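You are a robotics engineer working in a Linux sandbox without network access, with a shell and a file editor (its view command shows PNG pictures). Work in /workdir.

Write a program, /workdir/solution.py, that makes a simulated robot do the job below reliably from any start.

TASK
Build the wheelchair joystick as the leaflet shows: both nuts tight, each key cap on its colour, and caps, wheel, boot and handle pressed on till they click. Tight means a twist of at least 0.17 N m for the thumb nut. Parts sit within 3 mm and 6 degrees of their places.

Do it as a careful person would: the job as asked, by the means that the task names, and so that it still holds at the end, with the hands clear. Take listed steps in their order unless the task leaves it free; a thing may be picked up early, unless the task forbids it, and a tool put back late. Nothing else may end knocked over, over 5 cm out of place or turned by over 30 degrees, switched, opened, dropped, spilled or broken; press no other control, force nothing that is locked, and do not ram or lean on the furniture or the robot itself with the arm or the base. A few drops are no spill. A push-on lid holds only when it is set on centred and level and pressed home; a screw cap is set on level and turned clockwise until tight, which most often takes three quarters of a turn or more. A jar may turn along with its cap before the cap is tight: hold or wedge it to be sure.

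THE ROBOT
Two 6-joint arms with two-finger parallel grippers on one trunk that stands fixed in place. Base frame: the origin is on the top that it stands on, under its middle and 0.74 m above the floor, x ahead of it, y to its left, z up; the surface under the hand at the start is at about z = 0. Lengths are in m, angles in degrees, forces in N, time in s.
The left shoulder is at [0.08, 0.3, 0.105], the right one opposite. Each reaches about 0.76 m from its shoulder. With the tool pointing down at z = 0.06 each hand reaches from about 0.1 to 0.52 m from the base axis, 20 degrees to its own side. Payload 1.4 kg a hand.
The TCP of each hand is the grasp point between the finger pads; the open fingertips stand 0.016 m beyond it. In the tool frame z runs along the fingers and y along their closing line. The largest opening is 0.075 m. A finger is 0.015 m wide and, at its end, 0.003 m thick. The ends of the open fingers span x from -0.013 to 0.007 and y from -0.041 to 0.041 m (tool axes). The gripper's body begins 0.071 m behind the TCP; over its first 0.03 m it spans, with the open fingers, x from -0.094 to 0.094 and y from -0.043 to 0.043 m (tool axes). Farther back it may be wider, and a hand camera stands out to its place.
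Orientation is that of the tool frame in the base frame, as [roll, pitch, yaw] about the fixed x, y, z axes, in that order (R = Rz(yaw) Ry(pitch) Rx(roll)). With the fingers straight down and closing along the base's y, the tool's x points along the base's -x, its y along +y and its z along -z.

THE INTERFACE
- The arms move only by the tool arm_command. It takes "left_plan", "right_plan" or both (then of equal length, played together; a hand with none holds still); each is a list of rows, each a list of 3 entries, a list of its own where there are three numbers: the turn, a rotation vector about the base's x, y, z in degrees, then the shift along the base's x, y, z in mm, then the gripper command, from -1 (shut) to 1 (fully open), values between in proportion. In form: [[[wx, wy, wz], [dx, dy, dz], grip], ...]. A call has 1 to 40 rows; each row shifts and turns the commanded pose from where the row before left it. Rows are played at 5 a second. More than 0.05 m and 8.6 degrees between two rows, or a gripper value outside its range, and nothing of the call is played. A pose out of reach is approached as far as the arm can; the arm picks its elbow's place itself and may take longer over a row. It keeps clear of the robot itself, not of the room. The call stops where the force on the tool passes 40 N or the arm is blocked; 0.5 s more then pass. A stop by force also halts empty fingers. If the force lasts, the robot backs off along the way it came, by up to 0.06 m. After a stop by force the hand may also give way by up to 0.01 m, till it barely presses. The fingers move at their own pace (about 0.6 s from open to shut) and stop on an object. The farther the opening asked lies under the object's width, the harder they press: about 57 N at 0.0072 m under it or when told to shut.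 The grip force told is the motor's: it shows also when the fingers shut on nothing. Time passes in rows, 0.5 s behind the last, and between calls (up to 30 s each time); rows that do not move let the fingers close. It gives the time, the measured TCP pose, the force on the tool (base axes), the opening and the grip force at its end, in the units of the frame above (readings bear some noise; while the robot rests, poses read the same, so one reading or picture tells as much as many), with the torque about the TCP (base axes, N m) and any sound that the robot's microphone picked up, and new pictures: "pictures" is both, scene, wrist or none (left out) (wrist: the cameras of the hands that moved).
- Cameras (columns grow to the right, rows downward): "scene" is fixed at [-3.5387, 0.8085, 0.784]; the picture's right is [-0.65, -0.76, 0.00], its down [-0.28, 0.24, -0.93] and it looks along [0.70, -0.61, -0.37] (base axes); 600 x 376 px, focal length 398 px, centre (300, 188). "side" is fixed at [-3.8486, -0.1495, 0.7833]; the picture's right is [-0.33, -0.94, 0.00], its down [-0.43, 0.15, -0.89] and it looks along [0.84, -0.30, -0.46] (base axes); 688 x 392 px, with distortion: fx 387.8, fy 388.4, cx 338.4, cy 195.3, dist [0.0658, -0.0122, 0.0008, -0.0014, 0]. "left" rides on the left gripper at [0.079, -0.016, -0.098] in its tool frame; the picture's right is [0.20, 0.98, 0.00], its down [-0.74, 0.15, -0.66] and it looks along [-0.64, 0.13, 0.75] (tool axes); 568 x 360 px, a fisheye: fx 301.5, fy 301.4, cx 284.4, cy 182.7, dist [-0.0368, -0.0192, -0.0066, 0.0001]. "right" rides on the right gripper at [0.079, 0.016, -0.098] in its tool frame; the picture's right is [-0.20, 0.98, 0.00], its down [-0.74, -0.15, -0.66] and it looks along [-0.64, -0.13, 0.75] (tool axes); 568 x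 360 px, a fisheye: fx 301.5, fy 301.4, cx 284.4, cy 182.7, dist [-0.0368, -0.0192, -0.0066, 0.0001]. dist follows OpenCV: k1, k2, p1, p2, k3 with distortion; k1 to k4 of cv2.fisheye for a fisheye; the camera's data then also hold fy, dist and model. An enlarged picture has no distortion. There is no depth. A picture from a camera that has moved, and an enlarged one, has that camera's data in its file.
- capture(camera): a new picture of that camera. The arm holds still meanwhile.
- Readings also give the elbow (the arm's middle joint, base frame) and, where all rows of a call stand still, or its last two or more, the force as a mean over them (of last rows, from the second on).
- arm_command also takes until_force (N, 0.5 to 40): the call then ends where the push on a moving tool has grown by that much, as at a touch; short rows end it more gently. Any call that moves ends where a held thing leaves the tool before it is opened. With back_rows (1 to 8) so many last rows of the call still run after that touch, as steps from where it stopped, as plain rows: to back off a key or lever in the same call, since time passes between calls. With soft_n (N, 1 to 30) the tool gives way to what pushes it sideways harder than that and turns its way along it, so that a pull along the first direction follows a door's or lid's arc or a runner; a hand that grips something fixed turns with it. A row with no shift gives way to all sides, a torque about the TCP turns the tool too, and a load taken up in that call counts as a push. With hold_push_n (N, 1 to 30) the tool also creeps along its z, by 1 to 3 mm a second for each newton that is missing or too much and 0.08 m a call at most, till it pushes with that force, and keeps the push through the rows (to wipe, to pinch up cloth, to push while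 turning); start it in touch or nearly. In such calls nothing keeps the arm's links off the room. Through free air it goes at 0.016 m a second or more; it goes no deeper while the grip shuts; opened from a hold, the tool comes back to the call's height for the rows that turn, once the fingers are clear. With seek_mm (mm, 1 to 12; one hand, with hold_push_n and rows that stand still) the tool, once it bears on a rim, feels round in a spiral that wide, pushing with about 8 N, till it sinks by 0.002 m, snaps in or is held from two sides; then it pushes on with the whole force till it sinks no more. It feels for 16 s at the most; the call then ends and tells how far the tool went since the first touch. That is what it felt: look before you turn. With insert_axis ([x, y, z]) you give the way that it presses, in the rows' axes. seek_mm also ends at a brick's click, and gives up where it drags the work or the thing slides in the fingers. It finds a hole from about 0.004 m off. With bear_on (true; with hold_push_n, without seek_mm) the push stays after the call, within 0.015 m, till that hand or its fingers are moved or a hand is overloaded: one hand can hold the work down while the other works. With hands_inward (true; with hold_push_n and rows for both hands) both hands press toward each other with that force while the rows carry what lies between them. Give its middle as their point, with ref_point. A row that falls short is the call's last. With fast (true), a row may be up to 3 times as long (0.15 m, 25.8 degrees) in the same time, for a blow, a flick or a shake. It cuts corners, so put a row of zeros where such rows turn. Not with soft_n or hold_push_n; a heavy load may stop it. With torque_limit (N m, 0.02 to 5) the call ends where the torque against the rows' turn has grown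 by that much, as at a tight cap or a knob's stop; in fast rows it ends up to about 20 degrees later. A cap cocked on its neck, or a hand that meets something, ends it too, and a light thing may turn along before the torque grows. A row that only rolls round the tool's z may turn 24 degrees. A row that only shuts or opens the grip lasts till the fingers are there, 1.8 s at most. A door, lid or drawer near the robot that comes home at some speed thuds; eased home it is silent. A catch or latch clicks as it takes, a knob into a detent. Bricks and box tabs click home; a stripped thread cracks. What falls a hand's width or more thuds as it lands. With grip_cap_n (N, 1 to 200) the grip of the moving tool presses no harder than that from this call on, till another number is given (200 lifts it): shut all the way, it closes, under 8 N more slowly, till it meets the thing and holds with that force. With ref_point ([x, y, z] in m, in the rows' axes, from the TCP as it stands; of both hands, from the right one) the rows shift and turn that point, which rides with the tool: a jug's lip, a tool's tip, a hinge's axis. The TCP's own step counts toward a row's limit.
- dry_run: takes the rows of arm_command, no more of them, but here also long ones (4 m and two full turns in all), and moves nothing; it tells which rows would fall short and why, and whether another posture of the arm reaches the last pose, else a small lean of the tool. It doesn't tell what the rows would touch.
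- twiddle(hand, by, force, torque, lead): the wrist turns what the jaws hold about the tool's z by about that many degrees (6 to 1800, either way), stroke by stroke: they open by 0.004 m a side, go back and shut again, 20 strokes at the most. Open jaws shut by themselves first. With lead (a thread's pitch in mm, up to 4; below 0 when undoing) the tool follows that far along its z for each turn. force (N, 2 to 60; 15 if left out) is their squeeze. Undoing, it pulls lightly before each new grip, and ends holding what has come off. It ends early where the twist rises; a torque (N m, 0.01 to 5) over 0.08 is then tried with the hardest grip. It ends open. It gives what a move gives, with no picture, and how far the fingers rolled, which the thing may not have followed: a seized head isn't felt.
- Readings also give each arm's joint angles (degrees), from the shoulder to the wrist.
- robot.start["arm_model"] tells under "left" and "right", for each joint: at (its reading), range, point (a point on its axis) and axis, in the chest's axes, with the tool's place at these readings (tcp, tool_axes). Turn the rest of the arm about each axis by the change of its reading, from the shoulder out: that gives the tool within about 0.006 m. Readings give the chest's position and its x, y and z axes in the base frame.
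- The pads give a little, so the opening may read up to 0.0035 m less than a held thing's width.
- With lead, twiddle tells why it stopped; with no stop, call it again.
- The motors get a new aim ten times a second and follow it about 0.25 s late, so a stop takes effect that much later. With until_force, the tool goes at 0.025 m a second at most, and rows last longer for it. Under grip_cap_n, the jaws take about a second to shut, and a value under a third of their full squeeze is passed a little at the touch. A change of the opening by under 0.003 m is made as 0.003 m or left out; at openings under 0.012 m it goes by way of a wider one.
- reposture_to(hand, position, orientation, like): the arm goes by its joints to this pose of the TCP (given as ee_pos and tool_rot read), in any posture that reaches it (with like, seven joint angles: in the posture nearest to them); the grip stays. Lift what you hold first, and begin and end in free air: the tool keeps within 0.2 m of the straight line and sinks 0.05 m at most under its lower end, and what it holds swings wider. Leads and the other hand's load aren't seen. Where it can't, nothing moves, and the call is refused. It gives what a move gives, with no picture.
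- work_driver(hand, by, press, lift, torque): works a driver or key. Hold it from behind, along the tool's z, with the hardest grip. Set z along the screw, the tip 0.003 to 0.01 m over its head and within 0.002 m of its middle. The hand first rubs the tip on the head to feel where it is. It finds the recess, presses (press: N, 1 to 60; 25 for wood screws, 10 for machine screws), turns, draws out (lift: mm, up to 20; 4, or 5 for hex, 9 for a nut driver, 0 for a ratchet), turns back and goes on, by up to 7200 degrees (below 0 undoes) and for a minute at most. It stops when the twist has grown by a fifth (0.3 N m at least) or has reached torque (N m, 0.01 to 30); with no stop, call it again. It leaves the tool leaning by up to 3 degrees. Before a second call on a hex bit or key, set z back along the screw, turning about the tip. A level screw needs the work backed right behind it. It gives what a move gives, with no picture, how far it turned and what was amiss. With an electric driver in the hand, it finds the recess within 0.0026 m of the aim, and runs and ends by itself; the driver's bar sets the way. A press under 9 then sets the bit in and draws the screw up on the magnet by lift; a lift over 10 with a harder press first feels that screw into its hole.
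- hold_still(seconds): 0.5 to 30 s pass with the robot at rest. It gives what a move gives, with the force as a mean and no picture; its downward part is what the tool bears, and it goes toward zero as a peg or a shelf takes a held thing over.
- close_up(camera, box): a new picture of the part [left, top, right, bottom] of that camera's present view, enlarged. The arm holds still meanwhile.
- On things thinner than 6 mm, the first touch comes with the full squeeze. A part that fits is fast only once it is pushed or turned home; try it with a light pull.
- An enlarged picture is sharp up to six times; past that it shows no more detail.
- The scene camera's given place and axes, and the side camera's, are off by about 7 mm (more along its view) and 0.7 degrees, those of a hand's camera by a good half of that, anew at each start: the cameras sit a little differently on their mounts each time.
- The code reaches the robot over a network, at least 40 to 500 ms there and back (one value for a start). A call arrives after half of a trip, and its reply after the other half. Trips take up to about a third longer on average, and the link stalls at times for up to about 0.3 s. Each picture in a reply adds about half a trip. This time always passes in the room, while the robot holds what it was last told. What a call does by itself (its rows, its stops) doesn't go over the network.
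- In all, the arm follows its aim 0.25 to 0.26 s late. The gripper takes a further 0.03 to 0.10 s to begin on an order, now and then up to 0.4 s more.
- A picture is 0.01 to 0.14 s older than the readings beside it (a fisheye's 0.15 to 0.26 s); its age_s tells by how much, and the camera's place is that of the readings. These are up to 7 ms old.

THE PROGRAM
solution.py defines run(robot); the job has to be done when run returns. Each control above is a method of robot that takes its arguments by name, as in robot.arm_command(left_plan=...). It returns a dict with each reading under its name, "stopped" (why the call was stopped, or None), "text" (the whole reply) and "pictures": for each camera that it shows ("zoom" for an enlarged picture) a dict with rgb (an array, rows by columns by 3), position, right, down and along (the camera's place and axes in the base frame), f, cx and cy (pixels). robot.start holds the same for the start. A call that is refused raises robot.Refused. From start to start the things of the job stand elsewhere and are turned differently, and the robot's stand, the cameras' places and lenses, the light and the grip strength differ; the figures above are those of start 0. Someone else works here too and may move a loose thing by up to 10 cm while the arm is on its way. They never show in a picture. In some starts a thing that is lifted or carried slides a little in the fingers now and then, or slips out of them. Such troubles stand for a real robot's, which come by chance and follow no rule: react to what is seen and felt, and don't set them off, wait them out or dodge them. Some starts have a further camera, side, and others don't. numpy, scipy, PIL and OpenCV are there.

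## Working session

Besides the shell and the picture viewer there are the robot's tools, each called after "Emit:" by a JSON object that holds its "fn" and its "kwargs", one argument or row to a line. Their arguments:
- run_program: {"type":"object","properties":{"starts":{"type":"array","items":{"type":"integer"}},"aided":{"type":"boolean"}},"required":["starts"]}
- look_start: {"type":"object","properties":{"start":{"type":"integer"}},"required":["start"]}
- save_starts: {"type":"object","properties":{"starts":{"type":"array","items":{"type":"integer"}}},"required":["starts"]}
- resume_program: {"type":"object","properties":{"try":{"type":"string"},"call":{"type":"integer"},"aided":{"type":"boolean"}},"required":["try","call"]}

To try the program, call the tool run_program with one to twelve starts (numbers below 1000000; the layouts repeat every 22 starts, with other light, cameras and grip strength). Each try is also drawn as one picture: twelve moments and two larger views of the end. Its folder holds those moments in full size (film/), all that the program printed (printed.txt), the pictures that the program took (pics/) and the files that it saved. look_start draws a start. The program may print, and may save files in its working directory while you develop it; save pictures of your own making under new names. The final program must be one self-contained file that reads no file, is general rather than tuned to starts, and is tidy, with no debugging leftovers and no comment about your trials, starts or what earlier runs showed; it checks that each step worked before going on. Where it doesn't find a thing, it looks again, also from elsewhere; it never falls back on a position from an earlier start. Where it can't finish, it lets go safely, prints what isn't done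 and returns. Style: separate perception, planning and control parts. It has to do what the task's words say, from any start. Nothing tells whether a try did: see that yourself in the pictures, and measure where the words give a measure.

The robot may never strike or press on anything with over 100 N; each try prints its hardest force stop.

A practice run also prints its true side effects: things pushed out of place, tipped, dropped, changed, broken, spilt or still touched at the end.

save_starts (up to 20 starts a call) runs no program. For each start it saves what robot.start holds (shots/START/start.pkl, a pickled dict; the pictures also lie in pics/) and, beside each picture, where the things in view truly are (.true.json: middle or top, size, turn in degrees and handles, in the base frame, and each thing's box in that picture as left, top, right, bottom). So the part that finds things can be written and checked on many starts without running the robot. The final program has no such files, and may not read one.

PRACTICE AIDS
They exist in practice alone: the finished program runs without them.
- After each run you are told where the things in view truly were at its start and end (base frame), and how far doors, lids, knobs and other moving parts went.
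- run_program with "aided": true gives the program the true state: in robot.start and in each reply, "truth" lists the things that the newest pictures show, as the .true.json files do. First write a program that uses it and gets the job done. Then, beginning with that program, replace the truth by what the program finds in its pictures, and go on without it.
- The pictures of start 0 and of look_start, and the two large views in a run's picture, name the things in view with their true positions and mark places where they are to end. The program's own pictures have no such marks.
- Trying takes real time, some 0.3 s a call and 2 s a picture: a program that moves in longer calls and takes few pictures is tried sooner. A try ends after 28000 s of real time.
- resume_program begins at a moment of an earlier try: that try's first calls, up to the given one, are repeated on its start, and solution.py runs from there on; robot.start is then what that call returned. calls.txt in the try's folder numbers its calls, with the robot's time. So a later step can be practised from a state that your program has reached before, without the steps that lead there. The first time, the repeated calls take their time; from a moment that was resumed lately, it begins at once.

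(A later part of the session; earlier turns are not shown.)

```bash
cd /workdir; cat src/e_finding.py
```

```text
# ======================================================================================================================
# Perception: finding the parts
# ======================================================================================================================

CELL = 2.5 * MM
EMPHASIS = np.array([0.5, 1, 1], np.float32)  # Brightness counts less than hue, since shadows change it.
WORK_AREA = np.array([(-0.06, -0.92), (0.76, 0.74)])


class Thing:
    """A part on the table.

    It is built once it is in its seat, fast once it has clicked or is tight, and lost while its place is not known.
    """

    def __init__(self, kind, frame, lost=False):
        self.kind, self.pose, self.built, self.fast, self.lost = kind, frame, kind is CASE, False, lost

    def lose(self, frame):
        """Notes that the thing got away near a pose. The case takes along what is built on it."""
        self.lost = True
        if self.kind is not CASE:
            self.pose, self.built = frame, False

    @property
    def body(self):
        return self.kind.pieces, self.pose

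    @property
    def middle(self):
        return apply(self.pose, (self.kind.low + self.kind.high) / 2)

    def covers(self, points, margin=0.0):
        """Which points lie in the thing's box, widened by a margin."""
        local = apply(inverse(self.pose), points)
        return np.all((local > self.kind.low - margin) & (local < self.kind.high + margin), axis=-1)


class Chart:
    """The table as a set of pictures shows it, drawn from above on a grid."""

    def __init__(self, pictures, blinds, area=WORK_AREA):
        self.pictures, self.low = pictures, area[0]
        self.places = np.stack(np.meshgrid(*(np.arange(a, b, CELL) for a, b in area.T), indexing="ij"), axis=-1)
        self.clear = [self.clear_view(picture, blinds) for picture in pictures]
        self.levels = {}

    @staticmethod
    def clear_view(picture, blinds):
        """A coarse mask of the pixels that show neither the hand nor one of the blinds."""
        grid = np.mgrid[2:picture.size[0]:4, 2:picture.size[1]:4].T
        pixels = grid.reshape(-1, 2)
        depth = first_hits(picture.riders + blinds, picture.camera[:3, 3], picture.rays(pixels))[0]
        mask = (np.isinf(depth) & picture.inside(pixels, 0)).reshape(grid.shape[:2]).astype(np.uint8)
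        return cv2.erode(mask, np.ones((3, 3))) > 0

    def samples(self, height):
        """For each picture: the cells that it shows at a height, their pixels, and how much they count."""
        places = np.c_[self.places.reshape(-1, 2), np.full(self.places[..., 0].size, height)]
        for picture, clear in zip(self.pictures, self.clear):
            eye = picture.camera[:3, 3]
            squares = np.sum((places - eye) ** 2, axis=1)
            cells = np.flatnonzero(squares < (2.3 * (eye[2] - height)) ** 2)
            pixels = picture.pixels(places[cells])
            keep = picture.inside(pixels)
            cells, pixels = cells[keep], pixels[keep].round().astype(int)
            keep = clear[tuple(np.minimum(pixels[:, ::-1] // 4, np.array(clear.shape) - 1).T)]
            yield picture, cells[keep], tuple(pixels[keep, ::-1].T), (0.06 / squares[cells[keep]]) ** 2

    def level(self, height):
        """Each cell's mean colour at a height; cells that no picture shows look like bare table."""
        if height not in self.levels:
            total, weight = np.zeros((self.places[..., 0].size, 3)), np.full((self.places[..., 0].size, 1), 1e-6)
            for picture, cells, pixels, weights in self.samples(height):
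                total[cells] += (picture.colours[pixels] - OPPONENT @ TABLE) * weights[:, None]
                weight[cells, 0] += weights
            self.levels[height] = (total / weight).reshape(*self.places.shape[:2], 3).astype(np.float32)
        return self.levels[height]

    def bare(self):
        """Which cells were seen as bare table, and which were seen at all."""
        votes, views = np.zeros((2, self.places[..., 0].size))
        for picture, cells, pixels, _ in self.samples(0.0):
            votes[cells] += picture.table_top()[pixels]
            views[cells] += 1
        return (votes > 0.3 * views).reshape(self.places.shape[:2]), (views > 0).reshape(self.places.shape[:2])

    def candidates(self, kind, count):
        """The poses at which the chart looks most like a part, each with its likeness."""
        stride = 2 if kind.high[0] > 0.015 else 1
        image = cv2.blur(self.level(kind.level), (stride, stride))[::stride, ::stride] * EMPHASIS
        layers = cv2.split(image)
        energy = sum(layer ** 2 for layer in layers)
        best, best_yaw = np.full(energy.shape, -9.0), np.zeros(energy.shape)
        colours, weights = top_view(kind, stride * CELL)
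        for yaw in np.arange(0, max(kind.period, 1), 7.5 if kind.long else 18):
            spin = cv2.getRotationMatrix2D((len(weights) // 2,) * 2, float(yaw), 1)
            pattern, mask = (cv2.warpAffine(layer, spin, weights.shape) for layer in (colours * EMPHASIS, weights))
            mask /= mask.sum()
            pattern -= np.tensordot(mask, pattern, 2)
            shared = sum(cv2.filter2D(layer, -1, pattern[..., c] * mask) for c, layer in enumerate(layers))
            variance = cv2.filter2D(energy, -1, mask) - sum(cv2.filter2D(layer, -1, mask) ** 2 for layer in layers)
            likeness = (2 * shared - variance) / np.sum(pattern ** 2 * mask[..., None])
            best_yaw[likeness > best] = yaw
            best = np.maximum(best, likeness)
        peaks = np.argwhere((best == cv2.dilate(best, np.ones((9, 9)))) & (best > 0.15))
        peaks = sorted(map(tuple, peaks), key=lambda peak: -best[peak])[:count]
        return [(flat_pose(*self.places[::stride, ::stride][peak], best_yaw[peak]), best[peak]) for peak in peaks]


@functools.lru_cache(maxsize=None)
def top_view(kind, cell):
    """A part's colours from above as they differ from the table's, and weights for it and for a ring round it."""
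    half = int(np.linalg.norm(kind.corners[:, :2], axis=1).max() / cell) + 8
    side = (np.arange(4 * (2 * half + 1)) - 1.5 - 4 * half) * cell / 4
    places = np.stack(np.meshgrid(side, side, [0], indexing="ij"), axis=-1).reshape(-1, 3)
    pieces = [piece for piece in kind.pieces if piece.points[:, 2].min() < kind.level + 8 * MM]
    eye = np.array([0, 0, 5.0])
    depth, colours, _ = first_hits([(pieces, np.eye(4))], eye, unit(places - eye))
    layers = np.c_[(colours - TABLE) @ OPPONENT.T, np.isfinite(depth)].astype(np.float32)
    layers = cv2.resize(layers.reshape(len(side), len(side), 4), (2 * half + 1,) * 2, interpolation=cv2.INTER_AREA)
    inside = layers[..., 3]
    gap = 1 + int(kind.level / (7 * MM))
    outer, inner = (cv2.dilate(inside, cv2.getStructuringElement(cv2.MORPH_ELLIPSE, (2 * k + 1,) * 2))
                    for k in (gap + 3, gap))
    ring = outer - inner
    return cv2.GaussianBlur(layers[..., :3], (0, 0), 0.8), inside + ring * inside.sum() / ring.sum()


def best_views(pictures, frame, kind, count):
    """The nearest pictures that show a part."""
    points = apply(frame, np.r_[kind.box * 0.6, [(kind.low + kind.high) / 2]])
    rated = []
    for picture in pictures:
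        eye = picture.camera[:3, 3]
        seen = picture.inside(picture.pixels(points), 6)
        seen &= np.isinf(first_hits(picture.riders, eye, unit(points - eye))[0])
        if seen.mean() > 0.5 and np.linalg.norm(points[-1] - eye) < 0.6:
            rated.append((np.linalg.norm(points[-1] - eye) / seen.mean(), picture))
    return [picture for _, picture in sorted(rated, key=lambda entry: entry[0])[:count]]


def verify(pictures, kind, frame, others):
    """Fits a part near a rough pose, and turned end for end if that may be so."""
    views = best_views(pictures, frame, kind, 5)
    starts = [frame, nudge(frame, (0, 0, np.pi, 0, 0, 0))] if kind.period == 360 else [frame]
    searches = np.array([16, 12, 9, 6, 4, 3, 2, 1.5][0 if kind.high[2] > 0.03 else 3:]) * MM
    fits = [fit_outline(views, kind.pieces, start, (0.5, 0.5, 8, 8, 8, 3), others, searches) for start in starts]
    return max(fits, key=lambda fit: fit.length)


def find(chart, kinds, known):
    """The best supported sighting of a part, in any of its ways to rest, that is none of the known things."""
    def taken(place):
        return any(thing.covers((*place[:2, 3], thing.middle[2])) for thing in known)

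    best = (0.9, None)
    for kind in kinds:
        for frame, likeness in chart.candidates(kind, 6):
            if likeness + 0.9 <= best[0] or taken(frame):
                continue
            fit = verify(chart.pictures, kind, frame, [thing.body for thing in known])
            log("   candidate", kind.name, frame[:3, 3] / MM, likeness, fit.support, fit.length / MM, fit.pose[2, 3] / MM)  # DEBUG
            if fit.good(0.35) and likeness + fit.support > best[0] and not taken(fit.pose):
                best = likeness + fit.support, Thing(kind, fit.pose)
    return best[1]


def refit(picture, kind, frame, others, spread):
    """Fits a part that stands level within a millimetre or two of a pose."""
    return fit_outline([picture], kind.pieces, levelled(frame), spread, others + picture.riders,
                       np.array([2, 1, 0.6]) * MM)


def follow_up(picture, kind, frame, others):
    """Fits a part that may have shifted by some millimetres. Its height and lean are let go last."""
    rough = fit_outline([picture], kind.pieces, levelled(frame), (0.03, 0.03, 3, 4, 4, 0.03), others + picture.riders,
                        np.array([6, 4, 2]) * MM)
    return fit_outline([picture], kind.pieces, rough.pose, (0.3, 0.3, 2, 2, 2, 0.3), others + picture.riders,
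                       np.array([1.2, 1, 0.6]) * MM)


def squashed(kind, hold, width):
    """A soft part's pieces as the fingers press them out of round."""
    line, loss = hold[1, :3], 1 - (width + 0.5 * MM) / kind.grips[0].width
    return [Piece((piece.points - loss * np.outer(piece.points @ line, line)) / MM, piece.colour)
            for piece in kind.pieces]


def refit_in_hand(picture, kind, hold, others, lifted):
    """A held part's pose in the tool's frame.

    One camera cannot tell a small part's shift along the pads from a shift downward. But while the part stands on the
    table only the first can happen, and once it is lifted only the second; a big part may then also pitch.
    """
    pads = pose(apply(picture.tool, PADS)) @ about("z", yaw_of(picture.tool @ about("z", 90)) - 90)
    pieces = squashed(kind, hold, picture.opening) if kind is BOOT else kind.pieces
    big = kind.long or kind.high[2] > 30 * MM
    spread = (0.2, 4, 0.4, 0.3, 0.3, 3) if lifted and big else (0.2, 0.3, 0.4, 0.05, 0.3, 3) if lifted else (
        0.2, 0.3, 0.4, 1.5, 0.3, 0.1)

    def fitted(drop, pitch):
        start = pads @ shift(z=-drop * MM) @ about("y", pitch) @ inverse(pads) @ picture.tool @ hold
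        fit = fit_outline([picture], pieces, start, spread, others + [picture.hand],
                          np.array([3, 2, 1, 0.6]) * MM, pads)
        fit.pose = inverse(picture.tool) @ fit.pose
        return fit

    firm = fitted(0, 0)
    drops = (0, 4, 8, 12) if lifted and firm.support < 0.8 else ()
    slides = itertools.product(drops, (0, -7, 7, -15, 15) if big else (0,))
    slid = max([firm, *itertools.starmap(fitted, slides)], key=lambda fit: fit.merit)
    log("   in hand", kind.name, "firm", step_between(hold, firm.pose) / U, firm.support, "slid", step_between(hold, slid.pose) / U, slid.support)  # DEBUG
    fit = slid if slid.good(max(firm.support + 0.15, 0.6)) else firm
    show(picture, pieces, Fit(picture.tool @ fit.pose))  # DEBUG
    return fit


def find_spigot(picture, pieces, seat, others):
    """The seat's pose as the pin on it shows it."""
    fit = fit_outline([picture], pieces, seat, (0.01, 0.01, 0.01, 1.2, 1.2, 0.1), others + picture.riders,
                      np.array([2.5, 1.5, 1, 0.6]) * MM)
    log("   spigot", step_between(seat, fit.pose)[3:] / MM, fit.support, fit.weakest, fit.length / MM); show(picture, pieces, fit)  # DEBUG
    return fit.pose if fit.good(0.5, 8 * MM) else seat


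def merged(things):
    """One kind made of several things as they stand, in the frame of the first."""
    pieces = [Piece(apply(inverse(things[0].pose) @ thing.pose, piece.points) / MM, piece.colour, piece.traced)
              for thing in things for piece in thing.kind.pieces]
    return Kind("joystick", pieces, 360, [], 43 if any(thing.kind is COVER for thing in things) else 15)


def pocket_contrast(pictures, frame):
    """How strongly the pictures show walls across the floor of a case, at the end where its pocket belongs."""
    floor, steps = apply(frame, np.mgrid[6:55, -8:9:2, 7:8].reshape(3, -1).T * MM), [0.0]
    for picture in pictures:
        eye, pixels = picture.camera[:3, 3], picture.pixels(floor)
        depth = first_hits([(CASE.pieces, frame), *picture.riders], eye, unit(floor - eye))[0]
        seen = picture.inside(pixels, 4) & (depth > np.linalg.norm(floor - eye, axis=1))
        profile = np.where(seen, picture.sample(pixels)[:, 0], np.nan).reshape(49, -1).mean(1)
        steps += [step for step in np.abs(np.diff(np.log(profile[::2] + 0.02), 2)) if np.isfinite(step)]
    return np.mean(steps)


def rest_on_table(thing, pictures, others):
    """Fits a thing again now that the table's height is known well."""
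    views = best_views(pictures, thing.pose, thing.kind, 6)
    place = thing.pose[:3, 3]
    if views:
        place = views[0].on_level(views[0].pixels(place), 0.0)[0]
    thing.pose = fit_outline(views, thing.kind.pieces, flat_pose(*place[:2], yaw_of(thing.pose)),
                             (0.05, 0.05, 5, 4, 4, 0.3), others, np.array([4, 3, 2, 1.5]) * MM).pose
    if thing.kind is CASE:
        turned = thing.pose @ about("z", 180)
        if pocket_contrast(views, turned) > max(2 * pocket_contrast(views, thing.pose), 0.05):
            thing.pose = turned


def anchors_of(things, pictures):
    """Points of known height on the parts, with the ray to them in every picture that shows them well."""
    anchors = []
    for thing in things:
        kind, others = thing.kind, [other.body for other in things if other is not thing]
        ends = (-0.06, 0.06) if kind.long else (0.0,)
        marks = np.array([(x, 0, kind.level) for x in ends])
        rays = [[] for _ in marks]
        for picture in best_views(pictures, thing.pose, kind, 12):
            fit = fit_outline([picture], kind.pieces, thing.pose, (0.2, 0.2, 0.3, 1.5, 1.5, 0.5), others,
                              np.array([2, 1.5, 1]) * MM)
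            for mark, own in zip(apply(fit.pose, marks), rays):
                if fit.good(0.7, 25 * MM) and picture.inside(picture.pixels(mark), 12)[0]:
                    own.append((pictures.index(picture), unit(apply(inverse(picture.camera), mark))))
        anchors += [((*mark[:2], kind.level), own) for mark, own in zip(apply(thing.pose, marks), rays) if len(own) > 1]
    return anchors
```

```bash
cd /workdir; cat src/e_world.py src/i_job.py
```

```text
WALL_GAP = 20 * MM


class World:
    """What is known of the table top."""

    def __init__(self, arms):
        self.arms, self.things = arms, []
        post = [Piece(lathe([(55, 0), (55, 600)], sides=12), DARK, False)]
        self.mast = (post, np.eye(4))
        self.pedestals = {arm.name: ([Piece(lathe([(38, 0), (44, 85), (44, 125), (28, 160)], sides=12), DARK, False)],
                                     shift(*arm.linkage.base[:2])) for arm in arms}
        self.leaflet, self.failed_grasps = [], []
        self.places = self.bare = None
        self.edges = np.array([(1.0, 0.0, -2.0)])

    @property
    def fixtures(self):
        return [self.mast, *self.pedestals.values(), *self.leaflet]

    @property
    def built(self):
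        return sorted((thing for thing in self.things if thing.built), key=lambda thing: thing.kind is not CASE)

    @property
    def loose(self):
        return [thing for thing in self.things if not thing.built and not thing.lost]

    def bodies(self, *but):
        return [thing.body for thing in self.built + self.loose if thing not in but]

    def part(self, kind):
        return next(thing for thing in self.things if thing.kind.upright is kind)

    def with_only(self, *things):
        """The same table with no loose parts on it but these."""
        result = copy.copy(self)
        result.things = [thing for thing in self.things if thing.built or thing in things]
        return result

    def group(self, thing):
        """What moves along with a thing."""
        return self.built if thing.built else [thing]

    def sight(self, thing):
        """The shape by which a thing is seen, and the things in that shape: a covered case is seen with all on it."""
        if thing.kind is CASE and self.part(COVER).built:
            return merged(self.built), self.built
        return thing.kind, [thing]

    def move(self, thing, frame):
        change = frame @ inverse(thing.pose)
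        for moved in self.group(thing):
            moved.pose = frame if moved is thing else change @ moved.pose

    def obstacles(self, arm, ignore=()):
        """The parts that an arm may meet, and the other hand; that is parked before this one moves."""
        hands = [(hand_model(round(OPEN / MM)), other.tool) for other in self.arms if other is not arm and other.parked]
        return hands + self.bodies(*(self.group(arm.held) if arm.held else ()), *ignore)

    def footprint(self, thing, margin=0.0):
        return thing.covers(np.dstack([self.places, np.full(self.places.shape[:2], thing.middle[2])]), margin)

    def learn_table(self, chart):
        """Notes where the table top is bare but for the parts, and the edges beyond which there may be a wall."""
        bare, seen = chart.bare()
        self.places = chart.places
        for thing in self.built + self.loose:
            bare |= self.footprint(thing, 6 * MM + 0.7 * min(thing.kind.high[2], 0.04)) & seen
        broad = cv2.morphologyEx(cv2.medianBlur(bare.astype(np.uint8), 5), cv2.MORPH_OPEN, np.ones((9, 9)))
        patch = cv2.connectedComponents(broad)[1]
        self.bare = patch == 1 + np.bincount(patch.ravel())[1:].argmax()
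        edges = ConvexHull(self.places[self.bare]).equations
        self.edges = edges[edges[:, 0] > -0.5]

    def wall_gap(self, points):
        return WALL_GAP - (points[:, :2] @ self.edges[:, :2].T + self.edges[:, 2]).max()

    def free_space(self, ignore=()):
        """A function that tells how far points on the table are from anything on it and from its edge."""
        free = self.bare.copy()
        for thing in self.built + self.loose:
            if thing not in ignore:
                free &= ~self.footprint(thing)
        room = cv2.distanceTransform(np.pad(free, 1).astype(np.uint8), cv2.DIST_L2, 5) * CELL

        def room_at(points):
            cells = np.clip((points[..., :2] - self.places[0, 0]) / CELL + 1.5, 0, np.array(room.shape) - 1).astype(int)
            return room[cells[..., 0], cells[..., 1]]

        return room_at


def find_leaflet(landmarks):
    """The leaning leaflet, as a wedge that surely holds it, from the landmarks printed on it."""
    points = landmarks[(landmarks[:, 2] > 0.015) & (landmarks[:, 2] < 0.28) & (landmarks[:, 0] > 0.1)
                       & (np.linalg.norm(landmarks[:, :2], axis=1) < 1.0)]
    lean, best = np.tan(LEAFLET_LEAN * DEG), (12, None)
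    for yaw in np.arange(0, 360, 0.5):
        local = apply(about("z", -yaw), points)
        depth = local[:, 1] - lean * local[:, 2]
        together = np.abs(depth - depth[:, None]) < 6 * MM
        count = (together & (depth > 0.1)).sum(1)
        if len(points) and count.max() > best[0]:
            on = together[count.argmax()]
            best = count.max(), (yaw, np.median(depth[on]), np.sort(local[on, 0]))
    if best[1] is None:
        return []
    yaw, depth, sideways = best[1]
    middle = np.median(sideways)
    sideways = sideways[np.abs(sideways - middle) < 0.75 * LEAFLET_WIDTH]
    low, high = sideways[1] - 0.01, sideways[-2] + 0.01
    ends = np.array([min(low, high - LEAFLET_WIDTH), max(high, low + LEAFLET_WIDTH)]) / MM
    wedge = Piece([(x, y, z) for x in ends for y, z in ((-3, 0), (133, 268), (196, 0))], PALE, False)
    return [([wedge], about("z", yaw) @ shift(y=depth))]


# ======================================================================================================================
# The job
# ======================================================================================================================

TRIES, MOVES = 10, 8
PROBES = 1.2 * MM * np.array([(0, 0), (0, 1), (0, -1), (1, 0), (-1, 0), (1, 1), (-1, 1), (-1, -1), (1, -1),
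                              (0, -2), (0, 2), (2, 0), (-2, 0)])
PRESSES = (12, 20, 27, 33)
PITCH, SWING = 1 * MM, 100
RUNNING_PUSH, TIGHTENING_PUSH = 12, 17
SLANT = 0.15  # The push on a nut slants toward the middle of the case, which would tip under a push on its end.
SNUG_TWIST, LEAST_TWIST, FULL_TWIST = 0.15, 0.24, 0.30


class Job(Hands):
    """The steps of the leaflet. The right hand does them; the left one brings what lies on its side."""

    def __init__(self, robot):
        super().__init__(robot)
        self.seated = {}
        self.done = []  # DEBUG

    def persist(self, step):
        for attempt in range(TRIES):
            try:
                self.recover(look=attempt > 0)
                self.place_case()
                self.do(step)
                return
            except (Setback, self.right.robot.Refused) as setback:
                print(f"Setback with the {step.kind.name}: {setback}.")
                log("SETBACK", setback)  # DEBUG
        raise Setback(f"the {step.kind.name} could not be fitted")

    def place_case(self):
        """Sees to it that the case stands where the right arm can do every step."""
        case = self.world.part(CASE)
        for _ in range(MOVES):
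            if is_bench(self.world, case.pose):
                return
            self.advance(case, seating_ways(CASE, 0))
        raise Setback("the case cannot be brought to a place to build at")

    def fetch(self, step):
        """Gets a step's part into the right hand, in a grasp with which it can be seated."""
        world, arm, kind, ways = self.world, self.right, step.kind, seating_ways(step.kind, step.yaw)
        for _ in range(MOVES):
            things = [thing for thing in world.loose if thing.kind.upright is kind]
            direct = [(cost, grasp, thing) for thing in things if thing.kind is kind
                      for cost, grasp in grasps_for(world, thing, [arm], ways)[:4] if not grasp.grip.astride]
            for _, grasp, thing in sorted(direct, key=lambda entry: entry[0]):
                if self.can_take(thing, grasp):
                    self.take(thing, grasp)
                    arm.hold = aligned(arm.hold, step)
                    return thing
            self.advance(min(things, key=lambda thing: polar(arm, thing.pose)[1]), ways)
        raise Setback(f"the {kind.name} cannot be brought within reach")

    def do(self, step):
        log("STEP", step.kind.name)  # DEBUG
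        arm, thing = self.right, self.seated.get(step)
        if thing is None or not thing.built:
            if step.kind.long:
                self.sight_host(step)
            thing = self.seated[step] = self.fetch(step)
            self.seat(step)
        else:
            self.return_to_seat(step)
        if step.fastening and not thing.fast:
            (self.screw if step.fastening == "screw" else self.press)(step)
            thing.fast = True
        if arm.held:
            arm.open(max(arm.width, step.kind.grips[0].width) + 10 * MM)
            arm.lift(step.kind.high[2] - step.kind.grips[0].tips[2] + 14 * MM)
        self.confirm(step)

    def come_beside(self, step, hold):
        """Takes the hand over a seat, and so far to one side that a held part does not hide it."""
        seat = levelled(self.world.part(step.host).pose @ step.seat)
        goals = [seat @ shift(0, side * step.aside, step.clear + 6 * MM) @ inverse(hold) for side in (-1, 1)]
        self.travel(self.right, next(self.free_stances(self.right, goals, MARGIN), goals[1]))

    def sight_host(self, step):
        """Measures the host before a part is fetched that hides it. The hand comes the same way, for its backlash."""
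        arm, host, tool = self.right, self.world.part(step.host), step.kind.grips[0].tool(step.yaw)
        self.make_way_for(arm)
        arm.opening = OPEN
        self.come_beside(step, inverse(tool) @ shift(z=-8 * MM))
        arm.slide(levelled(host.pose @ step.seat) @ shift(z=step.clear + 14 * MM) @ tool)
        self.look_at(arm, host, arm.snap())

    def seat(self, step):
        """Lines the held part up with its seat by sight, and lowers it there."""
        world, arm, host = self.world, self.right, self.world.part(step.host)
        seat = step.seat

        def over(height, x=0.0, y=0.0):
            return levelled(host.pose @ seat) @ shift(x, y, height) @ inverse(arm.hold)

        self.come_beside(step, arm.hold)
        self.check_hold(arm)
        if tilt_of(inverse(arm.hold) @ DOWN) > 12:
            raise Setback(f"the {step.kind.name} has turned in the fingers")
        seen = self.measure(arm, host, arm.snap())
        if not step.kind.long or distance(seen, host.pose) > 3 * MM or abs(yaw_of(inverse(seen) @ host.pose)) > 1:
            world.move(host, seen)
        if step.spigot:
            owner, pieces = step.spigot
            seat = inverse(host.pose) @ find_spigot(arm.snap(apply(host.pose @ seat, pieces[0].points)), pieces,
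                                                    host.pose @ seat, world.bodies(world.part(owner), arm.held))
        arm.settle(over(step.clear + 5 * MM), 1.5 * MM, 2.5 * MM)
        arm.settle(over(step.mouth + 4 * MM), 1.0 * MM, 2 * MM)
        picture = arm.snap()
        self.check_hold(arm, picture)
        if not step.kind.long:
            self.look_at(arm, host, picture)
        arm.sounds = ""
        for probe in PROBES @ about("z", step.yaw)[:2, :2].T:
            arm.settle(over(step.mouth + 3 * MM, *probe), 0.45 * MM, 2 * MM)
            if self.sink(step, (host.pose @ seat)[2, 3]):
                arm.held.pose, arm.held.built = levelled(host.pose @ seat) @ shift(z=step.rest), True
                return
            arm.slide(shift(z=over(step.mouth + 4 * MM)[2, 3] - arm.aimed[2, 3]) @ arm.aimed)
        arm.slide(shift(z=step.clear - step.mouth + 3 * MM) @ arm.aimed)
        raise Setback(f"the {step.kind.name} does not go into its seat")

    def sink(self, step, level):
        """Lowers the held part by stages. Where it sticks it is pushed lightly, and more firmly once it has entered.

        Tells whether it got to where it rests.
        """
        arm = self.right
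        stages = np.linspace(step.mouth + 3 * MM, step.rest - 0.5 * MM, 2 + int((step.mouth - step.rest) / (7 * MM)))
        for height in level + stages[1:]:
            arm.slide(shift(z=height - arm.load[2, 3]) @ arm.aimed, 0.15)
            log("   sunk to", (arm.load[2, 3] - level) / MM, "of", (height - level) / MM)  # DEBUG
            posture = arm.aim_angles
            for force in (4, 9):
                entered = arm.load[2, 3] < level + step.mouth - 3 * MM
                if (arm.load[2, 3] > height + 1.5 * MM and (entered or force == 4)
                        or force == 4 and height == level + stages[-1]):
                    arm.push(posture, force)
                    arm.push(posture, 0)
                    log("   felt", force, (arm.load[2, 3] - level) / MM)  # DEBUG
            if arm.load[2, 3] > max(height + 2.4 * MM, level + step.home) and "snap" not in arm.sounds:
                return False
        return True

    def look_at_seated(self, step, spread):
        """Measures the host and the part in its seat. Tells how far the part is from where it belongs."""
        arm, host, thing = self.right, self.world.part(step.host), self.seated[step]
        picture = arm.snap()
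        if not thing.kind.long:
            self.look_at(arm, host, picture)
        fit = refit(picture, thing.kind, thing.pose, self.world.bodies(thing), spread)
        log("   seated", thing.kind.name, step_between(host.pose @ step.seat, fit.pose) / U, fit.support, fit.weakest); show(picture, thing.kind.pieces, fit)  # DEBUG
        if not fit.good(0.4):
            if not thing.fast:
                thing.lose(thing.pose)
            raise Setback(f"the {thing.kind.name} is not in its seat")
        return fit.pose

    def seat_grasp(self, step, yaw):
        grip = copy.copy(step.kind.grips[0])
        grip.force = FULL_GRIP
        return Grasp(self.right, step.kind, grip, yaw, 0, 11 * MM)

    def return_to_seat(self, step):
        """Goes back to a part that is in its seat, and grips it anew if it is not yet fast."""
        thing, grasp = self.seated[step], self.seat_grasp(step, step.yaw)
        self.approach(thing, grasp)
        if step.fastening and not thing.fast:
            thing.pose = self.look_at_seated(step, (0.2, 0.2, 0.01, 1, 1, 1))
            self.descend(thing, grasp)
            self.close_on(thing, grasp)

    def press(self, step):
        """Pushes the held part down, harder by stages, till it has clicked."""
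        arm = self.right
        arm.shut()
        posture = arm.angles
        for force in PRESSES:
            if arm.push(posture, force) or "snap" in arm.sounds:
                break
        arm.push(posture, 0)
        if "snap" not in arm.sounds:
            raise Setback(f"the {step.kind.name} did not click")

    def screw(self, step):
        """Runs the held nut down stroke by stroke till it is snug, then tightens it."""
        arm, nut, snug = self.right, self.seated[step], False
        slant = SLANT * unit((self.world.part(CASE).pose - nut.pose)[:3, 3] * (1, 1, 0))
        for _ in range(30):
            if snug and self.tighten(slant):
                return
            snug = not snug and self.stroke(step, slant)
            self.swing_back(step, 30 if snug else SWING)
            nut.pose = levelled(self.look_at_seated(step, (0.2, 0.2, 0.01, 1.5, 1.5, 0.1)))
            self.close_on(nut, self.seat_grasp(step, self.hand_yaw(nut) - 3))
        raise Setback("the nut does not get tight")

    def swing_back(self, step, yaw):
        """Lets go of the nut and turns the hand back, its fingertips kept off the cover."""
        arm, nut, grasp = self.right, self.seated[step], self.seat_grasp(step, 0)
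        arm.open(grasp.opening)
        rise = max((nut.pose @ grasp.tool)[2, 3] - arm.tool[2, 3], 0)
        arm.follow(turning(arm, shift(z=rise) @ arm.aimed, nut.pose[:3, 3], self.hand_yaw(nut) - yaw))

    def hand_yaw(self, thing):
        return yaw_of(inverse(thing.pose) @ self.right.tool @ DOWN)

    def stroke(self, step, slant):
        """Turns the nut as far as the wrist goes, pressing down to keep the case still. Tells whether it got snug."""
        arm, nut = self.right, self.seated[step]
        start = self.hand_yaw(nut)
        path = turning(arm, arm.poised, arm.load[:3, 3], start + SWING, PITCH * (start + SWING) / 360)
        arm.push(path[0], RUNNING_PUSH, 1, slant)
        snug = arm.twist(path[1:], SNUG_TWIST)
        arm.ease(path)
        height = nut.pose[2, 3] - (self.world.part(step.host).pose @ step.seat)[2, 3]
        nut.pose = shift(z=-min(PITCH * (start - self.hand_yaw(nut)) / 360, height)) @ nut.pose
        log("   stroke", start, self.hand_yaw(nut), "height", height / MM, snug)  # DEBUG
        return bool(snug)

    def tighten(self, slant):
        """Turns the nut by small steps under a firm push while reading the twist. Tells whether it got tight."""
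        arm, twists = self.right, [0.0, 0.0]
        path = turning(arm, arm.poised, arm.load[:3, 3], 50, step=4)
        for angles in path:
            stopped = arm.push(angles, TIGHTENING_PUSH, 3, slant)
            twists.append(float(arm.read("wrist_torque")[2]))
            if stopped or twists[-1] >= FULL_TWIST or LEAST_TWIST <= twists[-1] < twists[-3] + 0.015:
                break
        arm.ease(path)
        log("   twists", np.array(twists[2:]))  # DEBUG
        return min(twists[-2:]) >= LEAST_TWIST or twists[-1] >= FULL_TWIST

    def confirm(self, step):
        """Checks in a picture that the part sits in its place."""
        host, thing = self.world.part(step.host), self.seated[step]
        thing.pose = host.pose @ step.seat @ pose(rotation=(inverse(host.pose) @ thing.pose)[:3, :3])
        found = self.look_at_seated(step, (0.5, 0.5, 2, 2, 2, 0.3 if step.fastening else 1.5))
        if np.linalg.norm(found[:3, 3] - thing.pose[:3, 3]) > 2.8 * MM:
            raise Setback(f"the {thing.kind.name} is not quite home")

    def let_go(self, arm):
        if arm.held:
            arm.lower()
            arm.open(OPEN)
            arm.lift(0.06)

    def leave(self):
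        """Puts down anything that is still held and takes both hands clear, each as far as it can be done."""
        for thing in self.world.things:
            thing.lost = False
        actions = [self.back_off, functools.partial(self.recover, look=False)]
        actions += [functools.partial(action, arm) for arm in self.arms for action in (self.let_go, self.park)]
        for action in actions:
            try:
                action()
            except Exception as trouble:
                print(f"While taking the hands clear: {trouble}.")


def run(robot):
    job, left = Job(robot), list(STEPS)
    try:
        job.survey()
        while left:
            job.persist(left[0])
            left.pop(0)
    except Exception as trouble:  # Whatever it is, the hands still have to let go.
        print(f"Stopped: {trouble}. Not done: {', '.join(step.kind.name for step in left)}.")
    job.leave()
    if not left:
        print("The joystick is built.")
```

```bash
cd /workdir; cat src/h_handling.py; cat /tmp/x_drop.py; cat dev/harness.py
```

```text
# ======================================================================================================================
# Control: looking round, taking things and setting them down
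# ======================================================================================================================

VIEWS = [(0.29, 0.135, 8, 0, 80), (0.16, 0.22, 25, 15, 0), (0.17, 0.14, 5, 0, 35),
         (0.28, 0.135, 8, 0, -80), (0.16, 0.22, 25, -15, 0), (0.17, 0.14, 5, 0, -35)]
FAR_VIEWS = [(0.42, 0.115, 15, 0, 40), (0.37, 0.115, 0, 0, -80), (0.46, 0.12, 28, 0, 85), (0.42, 0.115, 15, 0, -95)]
FAR_BEARINGS = np.linspace(10, 80, 8)
INNER_BEARINGS = np.linspace(0, 100, 11)
OUTER_BEARINGS = {"right": np.linspace(-15, -90, 6), "left": (-15, -30, -45)}
MARGIN = 15 * MM


class Hands:
    """Both arms at work on the table."""

    def __init__(self, robot):
        self.right, self.left = self.arms = Arm(robot, "right"), Arm(robot, "left")
        self.world = World(self.arms)

    def travel(self, arm, goal, margin=MARGIN):
        path = next(filter(arm.can_follow, itertools.islice(routes(self.world, arm, goal, margin), 12)), None)
        if path is None:
            raise Setback("there is no free way for the hand")
        if arm.follow(path, 0.6 if arm.held else 1.0):
            reached = np.abs(np.array(path) - arm.angles).max(1).argmin()
            arm.follow(path[reached::-1][:5], 0.5)
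            raise Setback("the hand was stopped on its way")

    def free_stances(self, arm, stances, margin):
        for goal in stances:
            angles = reach(arm, goal)
            if angles is not None and clearance(self.world, arm, angles, arm.outline_points()) >= margin:
                yield goal

    def park(self, arm):
        if not arm.parked:
            stances = [stance(arm, bearing, 0.15, 0.16, 10) for bearing in (-25, -15, -5, 5, 15)]
            self.travel(arm, next(self.free_stances(arm, stances, MARGIN), stances[-1]))
            arm.parked = True

    def make_way_for(self, arm):
        self.park(self.left if arm is self.right else self.right)

    def look_round(self, arm, bearings, views=VIEWS, margin=MARGIN):
        """Pictures from many postures along a ring round the arm's base."""
        pictures = []
        for bearing, (radius, *rest) in zip(bearings, itertools.cycle(views)):
            stances = [stance(arm, bearing, radius - shorter, *rest) for shorter in (0, 0.04, 0.08, 0.14)]
            for goal in itertools.islice(self.free_stances(arm, stances, margin), 1):
                with contextlib.suppress(Setback):
                    self.travel(arm, goal, margin)
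                    pictures.append(arm.snap())
        return pictures

    def calibrate_arms(self):
        """Each arm looks over the middle first, and swings outward only as far as it has seen the table go."""
        world, pictures = self.world, []
        self.right.slide(stance(self.right, 0, 0.25, 0.14, 5), 0.6)
        for arm, margin in ((self.right, MARGIN), (self.left, 40 * MM)):
            escape = way_out(world, arm, margin)
            if escape:
                arm.follow(escape, 0.5)
            own = self.look_round(arm, INNER_BEARINGS, VIEWS, margin)
            learn_hand(arm.calibration, own)
            pictures += own
            world.leaflet = find_leaflet(calibrate(pictures))
            self.park(arm)
        world.learn_table(Chart(pictures, world.fixtures))
        for arm in self.arms:
            pictures += self.look_round(arm, OUTER_BEARINGS[arm.name])
            self.park(arm)
        return pictures

    def survey(self):
        """Calibrates both arms and finds the leaflet, the parts and the bare table."""
        world, pictures = self.world, self.calibrate_arms()
        world.leaflet = find_leaflet(calibrate(pictures))
        missing = self.find_parts(PARTS, pictures)
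        self.refine(pictures)
        for arm in self.arms:
            pictures += self.look_round(arm, FAR_BEARINGS, FAR_VIEWS)
            self.park(arm)
        self.refine(pictures)
        missing = self.find_parts(missing, pictures)
        world.learn_table(Chart(pictures, world.fixtures))
        world.things += [Thing(kind, shift(0.3), lost=True) for kind in missing]
        log("found", [(thing.kind.name, thing.pose[:3, 3] / MM, thing.lost) for thing in world.things])  # DEBUG

    def find_parts(self, kinds, pictures):
        """Notes the parts that the pictures show. Gives the kinds that they do not."""
        world, missing = self.world, []
        chart = Chart(pictures, world.fixtures)
        for kind in kinds:
            thing = find(chart, RESTING[kind], world.things)
            if thing:
                world.things.append(thing)
            else:
                missing.append(kind)
        return missing

    def refine(self, pictures):
        """Calibrates again with the parts as marks of known height, and fits the parts anew."""
        world, before = self.world, [picture.camera for picture in pictures]
        world.leaflet = find_leaflet(calibrate(pictures, anchors_of(world.things, pictures)))
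        for thing in world.things:
            for view in best_views(pictures, thing.pose, thing.kind, 1):
                thing.pose = view.camera @ inverse(before[pictures.index(view)]) @ thing.pose
            rest_on_table(thing, pictures, world.bodies(thing))

    def look_near(self, arm, frame):
        """Pictures of the table round a place."""
        self.make_way_for(arm)
        arm.opening = arm.opening if arm.held else OPEN
        bearing = np.clip(-np.sign(arm.linkage.base[1]) * polar(arm, frame)[0], -80, 85)
        return self.look_round(arm, bearing + np.array([20, 5, 10, -20, -5, -10]))

    def review(self, pictures):
        """Checks that the loose things in these pictures are still where they were."""
        held = [arm.held for arm in self.arms]
        for thing in self.world.loose:
            if thing not in held and len(best_views(pictures, thing.pose, thing.kind, 3)) == 3:
                fit = verify(pictures, thing.kind, thing.pose, self.world.bodies(thing))
                log("   review", thing.kind.name, step_between(thing.pose, fit.pose) / U, fit.support, fit.weakest)  # DEBUG
                thing.lost = not fit.good(0.35) or distance(fit.pose, thing.pose) > 4 * MM

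    def views_for(self, thing):
        """More and more pictures: first round where a thing was, then all over the table with both cameras."""
        yield []
        nearer = min(self.arms, key=lambda arm: polar(arm, thing.pose)[1] - (0.1 if arm is self.right else 0))
        yield self.look_near(nearer, thing.pose)
        for arm in self.arms:
            self.make_way_for(arm)
            yield self.look_round(arm, [*INNER_BEARINGS, *OUTER_BEARINGS[arm.name]])
            yield self.look_round(arm, FAR_BEARINGS, FAR_VIEWS)

    def search(self, thing, pictures):
        """Looks for a lost thing, beginning with the given pictures."""
        world, group = self.world, self.world.group(thing)
        kinds = [merged(group)] if len(group) > 1 else RESTING[thing.kind.upright]
        held = [arm.held for arm in self.arms]
        known = [other for other in world.built + world.loose if other not in group + held]
        for more in self.views_for(thing):
            pictures += more
            found = find(Chart(pictures, world.fixtures), kinds, known) if pictures else None
            if found:
                rest_on_table(found, pictures, [other.body for other in known])
                world.move(thing, found.pose)
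                thing.kind, thing.lost = thing.kind if thing.built else found.kind, False
                log("FOUND", thing.kind.name, thing.pose[:3, 3] / MM, yaw_of(thing.pose))  # DEBUG
                return
        raise Setback(f"the {thing.kind.upright.name} is nowhere to be seen")

    def measure(self, arm, thing, picture=None):
        """Where a thing stands by the hand's camera. If it is not there, it is lost, with all that is built on it."""
        picture = picture or arm.snap(apply(thing.pose, thing.kind.box))
        first, (shape, own) = self.world.group(thing)[0], self.world.sight(thing)
        fit = follow_up(picture, shape, shift(z=-first.pose[2, 3]) @ thing.pose, self.world.bodies(*own, arm.held))
        log("   look", thing.kind.name, step_between(thing.pose, fit.pose) / U, fit.support, fit.weakest, fit.length / MM, "z", fit.pose[2, 3] / MM); show(picture, shape.pieces, fit)  # DEBUG
        if not fit.good():
            first.lost = True
            raise Setback(f"the {thing.kind.name} is not where it was")
        return fit.pose

    def look_at(self, arm, thing, picture=None):
        self.world.move(thing, self.measure(arm, thing, picture))

    def check_hold(self, arm, picture=None, lifted=True):
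        """Measures how the held part sits in the fingers. Tells whether it could."""
        picture, shape = picture or arm.snap(apply(arm.load, arm.held.kind.box)), self.world.sight(arm.held)[0]
        fit = refit_in_hand(picture, shape, arm.hold, self.world.bodies(*self.world.group(arm.held)), lifted)
        if fit.good(0.35):
            arm.hold = fit.pose
            picture.load = shape.pieces, arm.hold
        return fit.good(0.35)

    def close_on(self, thing, grasp):
        """Brings the open fingers, which are close by, round a thing and shuts them."""
        arm, goal = grasp.arm, levelled(thing.pose) @ grasp.tool
        if arm.settle(goal, 1.0 * MM) > 3 * MM:
            self.world.failed_grasps.append((grasp, goal, BLOCKED))
            raise Setback(f"something keeps the fingers from the {thing.kind.name}")
        height = arm.tool[2, 3]
        arm.shut(grasp.grip.force)
        if not 0.55 * grasp.grip.width < arm.width < grasp.grip.width + 3 * MM:
            arm.open(grasp.opening)
            raise Setback(f"the fingers did not close on the {thing.kind.name}")
        if arm.tool[2, 3] > height + 0.5 * MM:  # The arm has crept up, and may have lifted the thing.
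            arm.slide(shift(z=height - arm.tool[2, 3] - 3 * MM) @ arm.aimed, 0.15)
        planned, found = inverse(grasp.tool), inverse(arm.tool) @ levelled(thing.pose)
        arm.held, arm.hold = thing, nudge(planned, step_between(planned, found) * (0, 1, 0, 1, 0, 1))

    def approach(self, thing, grasp):
        """Takes the open hand to just over a thing."""
        self.make_way_for(grasp.arm)
        grasp.arm.opening = grasp.opening
        self.travel(grasp.arm, above(levelled(thing.pose) @ grasp.tool, grasp.rise))

    def descend(self, thing, grasp):
        for rise in (grasp.rise - 8 * MM, 7 * MM):
            grasp.arm.guide(above(levelled(thing.pose) @ grasp.tool, rise))

    def take(self, thing, grasp):
        log("TAKE", thing.kind.name, thing.pose[:3, 3] / MM, grasp.arm.name, grasp.yaw, grasp.lean, grasp.opening / MM)  # DEBUG
        self.approach(thing, grasp)
        self.look_at(grasp.arm, thing)
        self.descend(thing, grasp)
        self.close_on(thing, grasp)
        self.check_hold(grasp.arm, lifted=False)
        grasp.arm.lift(28 * MM)

    def put(self, grasp, place):
        """Sets the held thing down on the table: level if the hand can make up for how it sits, else just gently."""
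        arm, thing = grasp.arm, grasp.arm.held
        log("PUT", thing.kind.name, place[:3, 3] / MM, yaw_of(place))  # DEBUG
        lowest = apply(place @ grasp.tool @ arm.hold, thing.kind.corners)[:, 2].min()
        try:
            self.travel(arm, shift(z=25 * MM - lowest) @ place @ grasp.tool)
        except Setback:
            self.world.failed_grasps.append((grasp, place @ grasp.tool, BLOCKED))
            raise
        seen = self.check_hold(arm)
        goal = place @ inverse(arm.hold)
        if seen and list(self.free_stances(arm, [shift(z=3 * MM) @ goal], -2 * MM)):
            arm.settle(shift(z=4.5 * MM) @ goal, 3 * MM, 3 * MM)
        arm.lower()
        log("   down", arm.headroom / MM)  # DEBUG
        if seen and arm.headroom > 5 * MM:
            raise Setback(f"something lies under the {thing.kind.name}")
        self.world.move(thing, flat_pose(*arm.load[:2, 3], yaw_of(arm.load)))
        arm.open(grasp.opening)
        arm.lift(grasp.rise)
        self.look_at(arm, thing)

    def carry(self, thing, station):
        """Moves a thing to a station. Tells whether it could."""
        for grasp, setting, place in station.transfers(self.world, thing):
            if self.can_take(thing, grasp):
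                self.take(thing, grasp)
                if station.kind is not thing.kind:
                    thing.kind, grasp.arm.hold = station.kind, grasp.arm.hold @ thing.kind.rest
                self.put(setting, place)
                return True
        return False

    def can_take(self, thing, grasp):
        """Whether there is a way into a grasp that the robot itself finds clear."""
        self.make_way_for(grasp.arm)
        tool, arm = levelled(thing.pose) @ grasp.tool, grasp.arm
        arm.opening = grasp.opening
        descent = straight(arm, above(tool, grasp.rise), tool)
        ways = itertools.islice(routes(self.world, arm, above(tool, grasp.rise), MARGIN), 3)
        if descent and any(arm.can_follow(path + descent) for path in ways):
            return True
        self.world.failed_grasps.append((grasp, tool, np.inf))
        return False

    def advance(self, thing, ways):
        """Makes one move toward the right hand's being able to take a thing in one of these ways."""
        refused = None
        while refused != len(self.world.failed_grasps):
            refused = len(self.world.failed_grasps)
            moves = itertools.chain(((thing, station) for station in stations(self.world, thing, ways)),
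                                    clearings(self.world, thing, ways))
            if any(self.carry(*move) for move in moves):
                return
        raise Setback(f"the {thing.kind.upright.name} cannot be brought within reach")

    def set_aside(self, arm):
        """Puts down whatever the hand holds, at a free place close by."""
        thing = arm.held
        thing.pose = thing.pose if thing.built else levelled(arm.load)
        station = Station(thing.kind, spots(self.world, arm, thing, thing.kind))
        grasp = Grasp(arm, thing.kind, thing.kind.grips[0], 0, 0)
        for grasp.tool in (inverse(arm.hold), levelled(inverse(arm.hold) @ DOWN) @ DOWN):
            place = station.best_place(self.world, thing, grasp)[1]
            if place is not None:
                return self.put(grasp, place)
        raise Setback(f"there is no room for the {thing.kind.name}")

    def back_off(self):
        """Lifts the hands from where they were at work. A part that is in its seat stays there."""
        for arm in (arm for arm in self.arms if not arm.parked):
            if arm.opening == 0 and (not arm.held or arm.held.built and arm.held.kind is not CASE):
                arm.open(arm.width + 10 * MM)
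            arm.lift(0.06)

    def recover(self, look):
        """Finds what is lost and puts down what is held; after a setback it first looks where it happened."""
        pictures = []
        if look:
            self.back_off()
            arm = self.right if self.left.parked else self.left
            pictures = self.look_near(arm, arm.tool)
            self.review(pictures)
        for thing in (thing for thing in self.world.things if thing.lost):
            self.search(thing, pictures)
        for arm in (arm for arm in self.arms if arm.held):
            self.set_aside(arm)


def run(robot):
    job = resume(robot, STATE); w=job.world; arm=job.right; rng=np.random.default_rng(1)
    c=w.part(CASE)
    for kind,name in ((NUT,'thumb nut'),(CAPS['green'],'key cap'),(CAPS['red'],'key cap'),(WHEEL,'speed wheel'),(UNIT,'stick unit')):
        t=min([t for t in w.things if t.kind is kind],key=lambda t:polar(arm,t.pose)[1]); res=[]
        for k in range(8):
            try:
                job.recover(look=False)
                g=next(g for _,g in grasps_for(w,t,[arm],UPRIGHT) if job.can_take(t,g))
                job.take(t,g)
                st=Station(kind,spots(w,arm,t,kind)); place=st.best_place(w,t,g)[1]
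                goal=shift(z=26*MM)@place@g.tool
                a=rng.uniform(0,6.28); d=np.array([np.cos(a),np.sin(a),0])
                job.travel(arm,pose(-d*0.05)@goal)
                path=[arm.linkage.tool(reach(arm,pose(d*s)@goal,0.0)) for s in np.arange(-0.032,0.06,0.018)]
                rows=arm.rows(path)
                for r in rows[1:]: r[2]=2*g.opening/OPEN-1
                arm.held=None; arm.opening=g.opening
                r=arm.robot.arm_command(right_plan=rows); arm.aim=path[-1]; arm.note(r); arm.lift(0.05)
                pics=job.look_near(arm,place)
                e=min(arm.robot.truth[name],key=lambda e:np.linalg.norm(e[0][:2]-place[:2,3]/MM))
                res.append((e[2],int(np.linalg.norm(e[0][:2]-place[:2,3]/MM))))
                t.pose=place
                if e[2]>8:
                    t.pose=flat_pose(*(e[0][:2]*MM)); log('TOPPLED',name,e); break
                t.lost=True; job.search(t,pics)
            except Setback as s: res.append(str(s)); job.recover(look=True)
        print(kind.name,res)
    dump_state(job)
# ---- development harness (not in the final file)
import os, pickle, time, traceback, glob, json
cv2.setNumThreads(1)
np.set_printoptions(precision=2, suppress=True, linewidth=250)
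U = np.repeat([DEG, MM], 3)
_LOG = {'f': None, 'n': 0}
def log(*a):
    s = ' '.join(f'{x:.3f}' if isinstance(x, (float, np.floating)) else str(x) for x in a)
    if _LOG['f']: _LOG['f'].write(f"[{_LOG['n']}] {s}\n"); _LOG['f'].flush()
    elif not _LOG.get('quiet'): print(s)
def note(arm):
    r = arm.reply
    extra = {k: v for k, v in r.items() if not k.startswith(('left_', 'right_', 'chest', 'left j', 'right j')) and k not in ('head pan, tilt', 'text', 'pictures', 'truth', 'clock', 'stopped', 'arm_model')}
    return f"t={r['clock']} z={arm.tool[2,3]/MM:.1f} lag={step_between(arm.aim, arm.told)/U} F={arm.read('force')} Tz={arm.read('wrist_torque')} w={arm.width/MM:.0f} gf={arm.read('grasp_force')} stop={r['stopped']} {extra or ''}"
class Recorder:
    def __init__(s, robot, first=0):
        s.robot, s.start, s.Refused = robot, robot.start, robot.Refused
        s.f = open('calls.pkl', 'wb'); _LOG['f'] = open('log.txt', 'w'); _LOG['n'] = first; s.truth = {}
        pickle.dump(('start', {}, robot.start), s.f); s.last = robot.start
    def watch(s, r):
        used = set()
        gap = lambda t: min([np.linalg.norm(e[0] - np.array(t['centre']) / MM) for e in s.truth.get(t['name'], [])], default=0)
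        for t in sorted(r.get('truth', []), key=gap) if isinstance(r, dict) else []:
            if 'ball' in t['name']: continue
            c = np.array(t['centre']) / MM; same = s.truth.setdefault(t['name'], [])
            many = 3 if 'cap' in t['name'] else 2 if 'nut' in t['name'] else 1
            near = min((e for e in same if id(e) not in used), key=lambda e: np.linalg.norm(e[0] - c), default=None)
            if near is None or (len(same) < many and np.linalg.norm(near[0] - c) > 10): same.append([c, t['yaw'], t['tilt']]); used.add(id(same[-1])); continue
            used.add(id(near))
            if np.linalg.norm(near[0] - c) > 0.7 or abs(near[2] - t['tilt']) > 1.5 or abs(wrap(near[1] - t['yaw'])) > 1.5:
                log('      TRUTH', t['name'], c, 'yaw', t['yaw'], 'tilt', t['tilt'], 'moved', c - near[0]); near[:] = c, t['yaw'], t['tilt']
    def __getattr__(s, name):
        def call(**k):
            _LOG['n'] += 1
            r = getattr(s.robot, name)(**k); s.last = r
            pickle.dump((name, k, r), s.f); s.f.flush()
            s.watch(r)
            return r
        return call
class Replay:
    class Refused(Exception): pass
    def __init__(s, folder):
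        s.f = open(folder + '/calls.pkl', 'rb'); s.start = pickle.load(s.f)[2]
    def __getattr__(s, name):
        def call(**k):
            n, _, r = pickle.load(s.f); _LOG['n'] += 1; s.last = r
            if n != name: raise EOFError(f'replay diverged at {_LOG["n"]}: {n} vs {name}')
            return r
        return call
def calls(folder):
    f = open(folder + '/calls.pkl', 'rb')
    while True:
        try: yield pickle.load(f)
        except EOFError: return
ALLKINDS = lambda: {v.name: v for v in list(globals().values()) + list(CAPS.values()) + [k for v in globals().values() if isinstance(v, dict) for l in v.values() if isinstance(l, (list, tuple)) for k in l] if isinstance(v, Kind)}
class _P(pickle.Pickler):
    def persistent_id(s, o):
        if isinstance(o, Kind): return ('kind', o.name)
        if isinstance(o, (Recorder, Replay)): return ('robot', 0)
        if isinstance(o, type) and globals().get(o.__name__) is o: return ('class', o.__name__)
        if isinstance(o, dict) and 'pictures' in o and o['pictures']: return ('reply', {k: v for k, v in o.items() if k != 'pictures'})
def dump_state(job, name=None):
    name = name or f"state_{_LOG['n']}.pkl"
    with open(name, 'wb') as f: _P(f).dump(job)
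    log('STATE', name)
def load_state(path, robot):
    class L(pickle.Unpickler):
        def persistent_load(s, i): return {'kind': lambda: ALLKINDS()[i[1]], 'robot': lambda: robot, 'class': lambda: globals()[i[1]], 'reply': lambda: i[1]}[i[0]]()
    job = L(open(path, 'rb')).load(); job.world.failed_grasps = [e for e in getattr(job.world, 'failed_grasps', []) if not isinstance(e[0], Arm)]
    job.world.pedestals = World(job.arms).pedestals
    return job
def resume(robot, path):
    job = load_state('/workdir/runs/' + path, Recorder(robot, int(path.split('_')[-1][:-4])))
    for a in job.arms: a.pushed = np.zeros(3); a.__dict__.setdefault('sag', 0.0)
    for t in job.world.things: t.__dict__.setdefault('fast', False)
    return job
def truth(job, *names):
    r = job.right.robot.last
    return [(t['name'], t['centre'], t['yaw'], t['tilt'], t['foot_top_z']) for t in r.get('truth', []) if not names or any(n in t['name'] for n in names)]
def overlay(pic,scene,gain=1.6,up=1,all_=False):
    im=(255*(pic.rgb/255.)**(1/gain)).astype('uint8'); im=cv2.resize(im,None,fx=up,fy=up,interpolation=cv2.INTER_CUBIC)
    for k,(pieces,fr) in enumerate(scene):
        if all_:
            for pc in pieces:
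                a,b=pc.outline(apply(inverse(fr),pic.camera[:3,3]))
                for p,q in zip(a,b):
                    uv=(pic.pixels(apply(fr,np.linspace(p,q,6)))+.5)*up-.5; cv2.polylines(im,[np.int32(np.clip(uv,-3e3,3e3)*16)],False,(255,0,255),1,cv2.LINE_AA,4)
        else:
            P=visible_outline(pic,pieces,fr,scene[:k]+scene[k+1:])[0]
            if len(P):
                for u in (pic.pixels(P)+.5)*up-.5: cv2.circle(im,tuple(np.int32(u*16)),12,[(255,0,255),(0,255,255),(255,255,0),(0,255,0)][k%4],-1,cv2.LINE_AA,4)
    return im

def show(pic,pieces,fit):
    if _LOG['f']:
        _LOG['k']=_LOG.get('k',0)+1
        cv2.imwrite(f"ov_{_LOG['n']}_{_LOG['k']}.jpg",overlay(pic,[(pieces,fit.pose)]+[r for r in pic.riders if r[0] is not pieces])[...,::-1])
```

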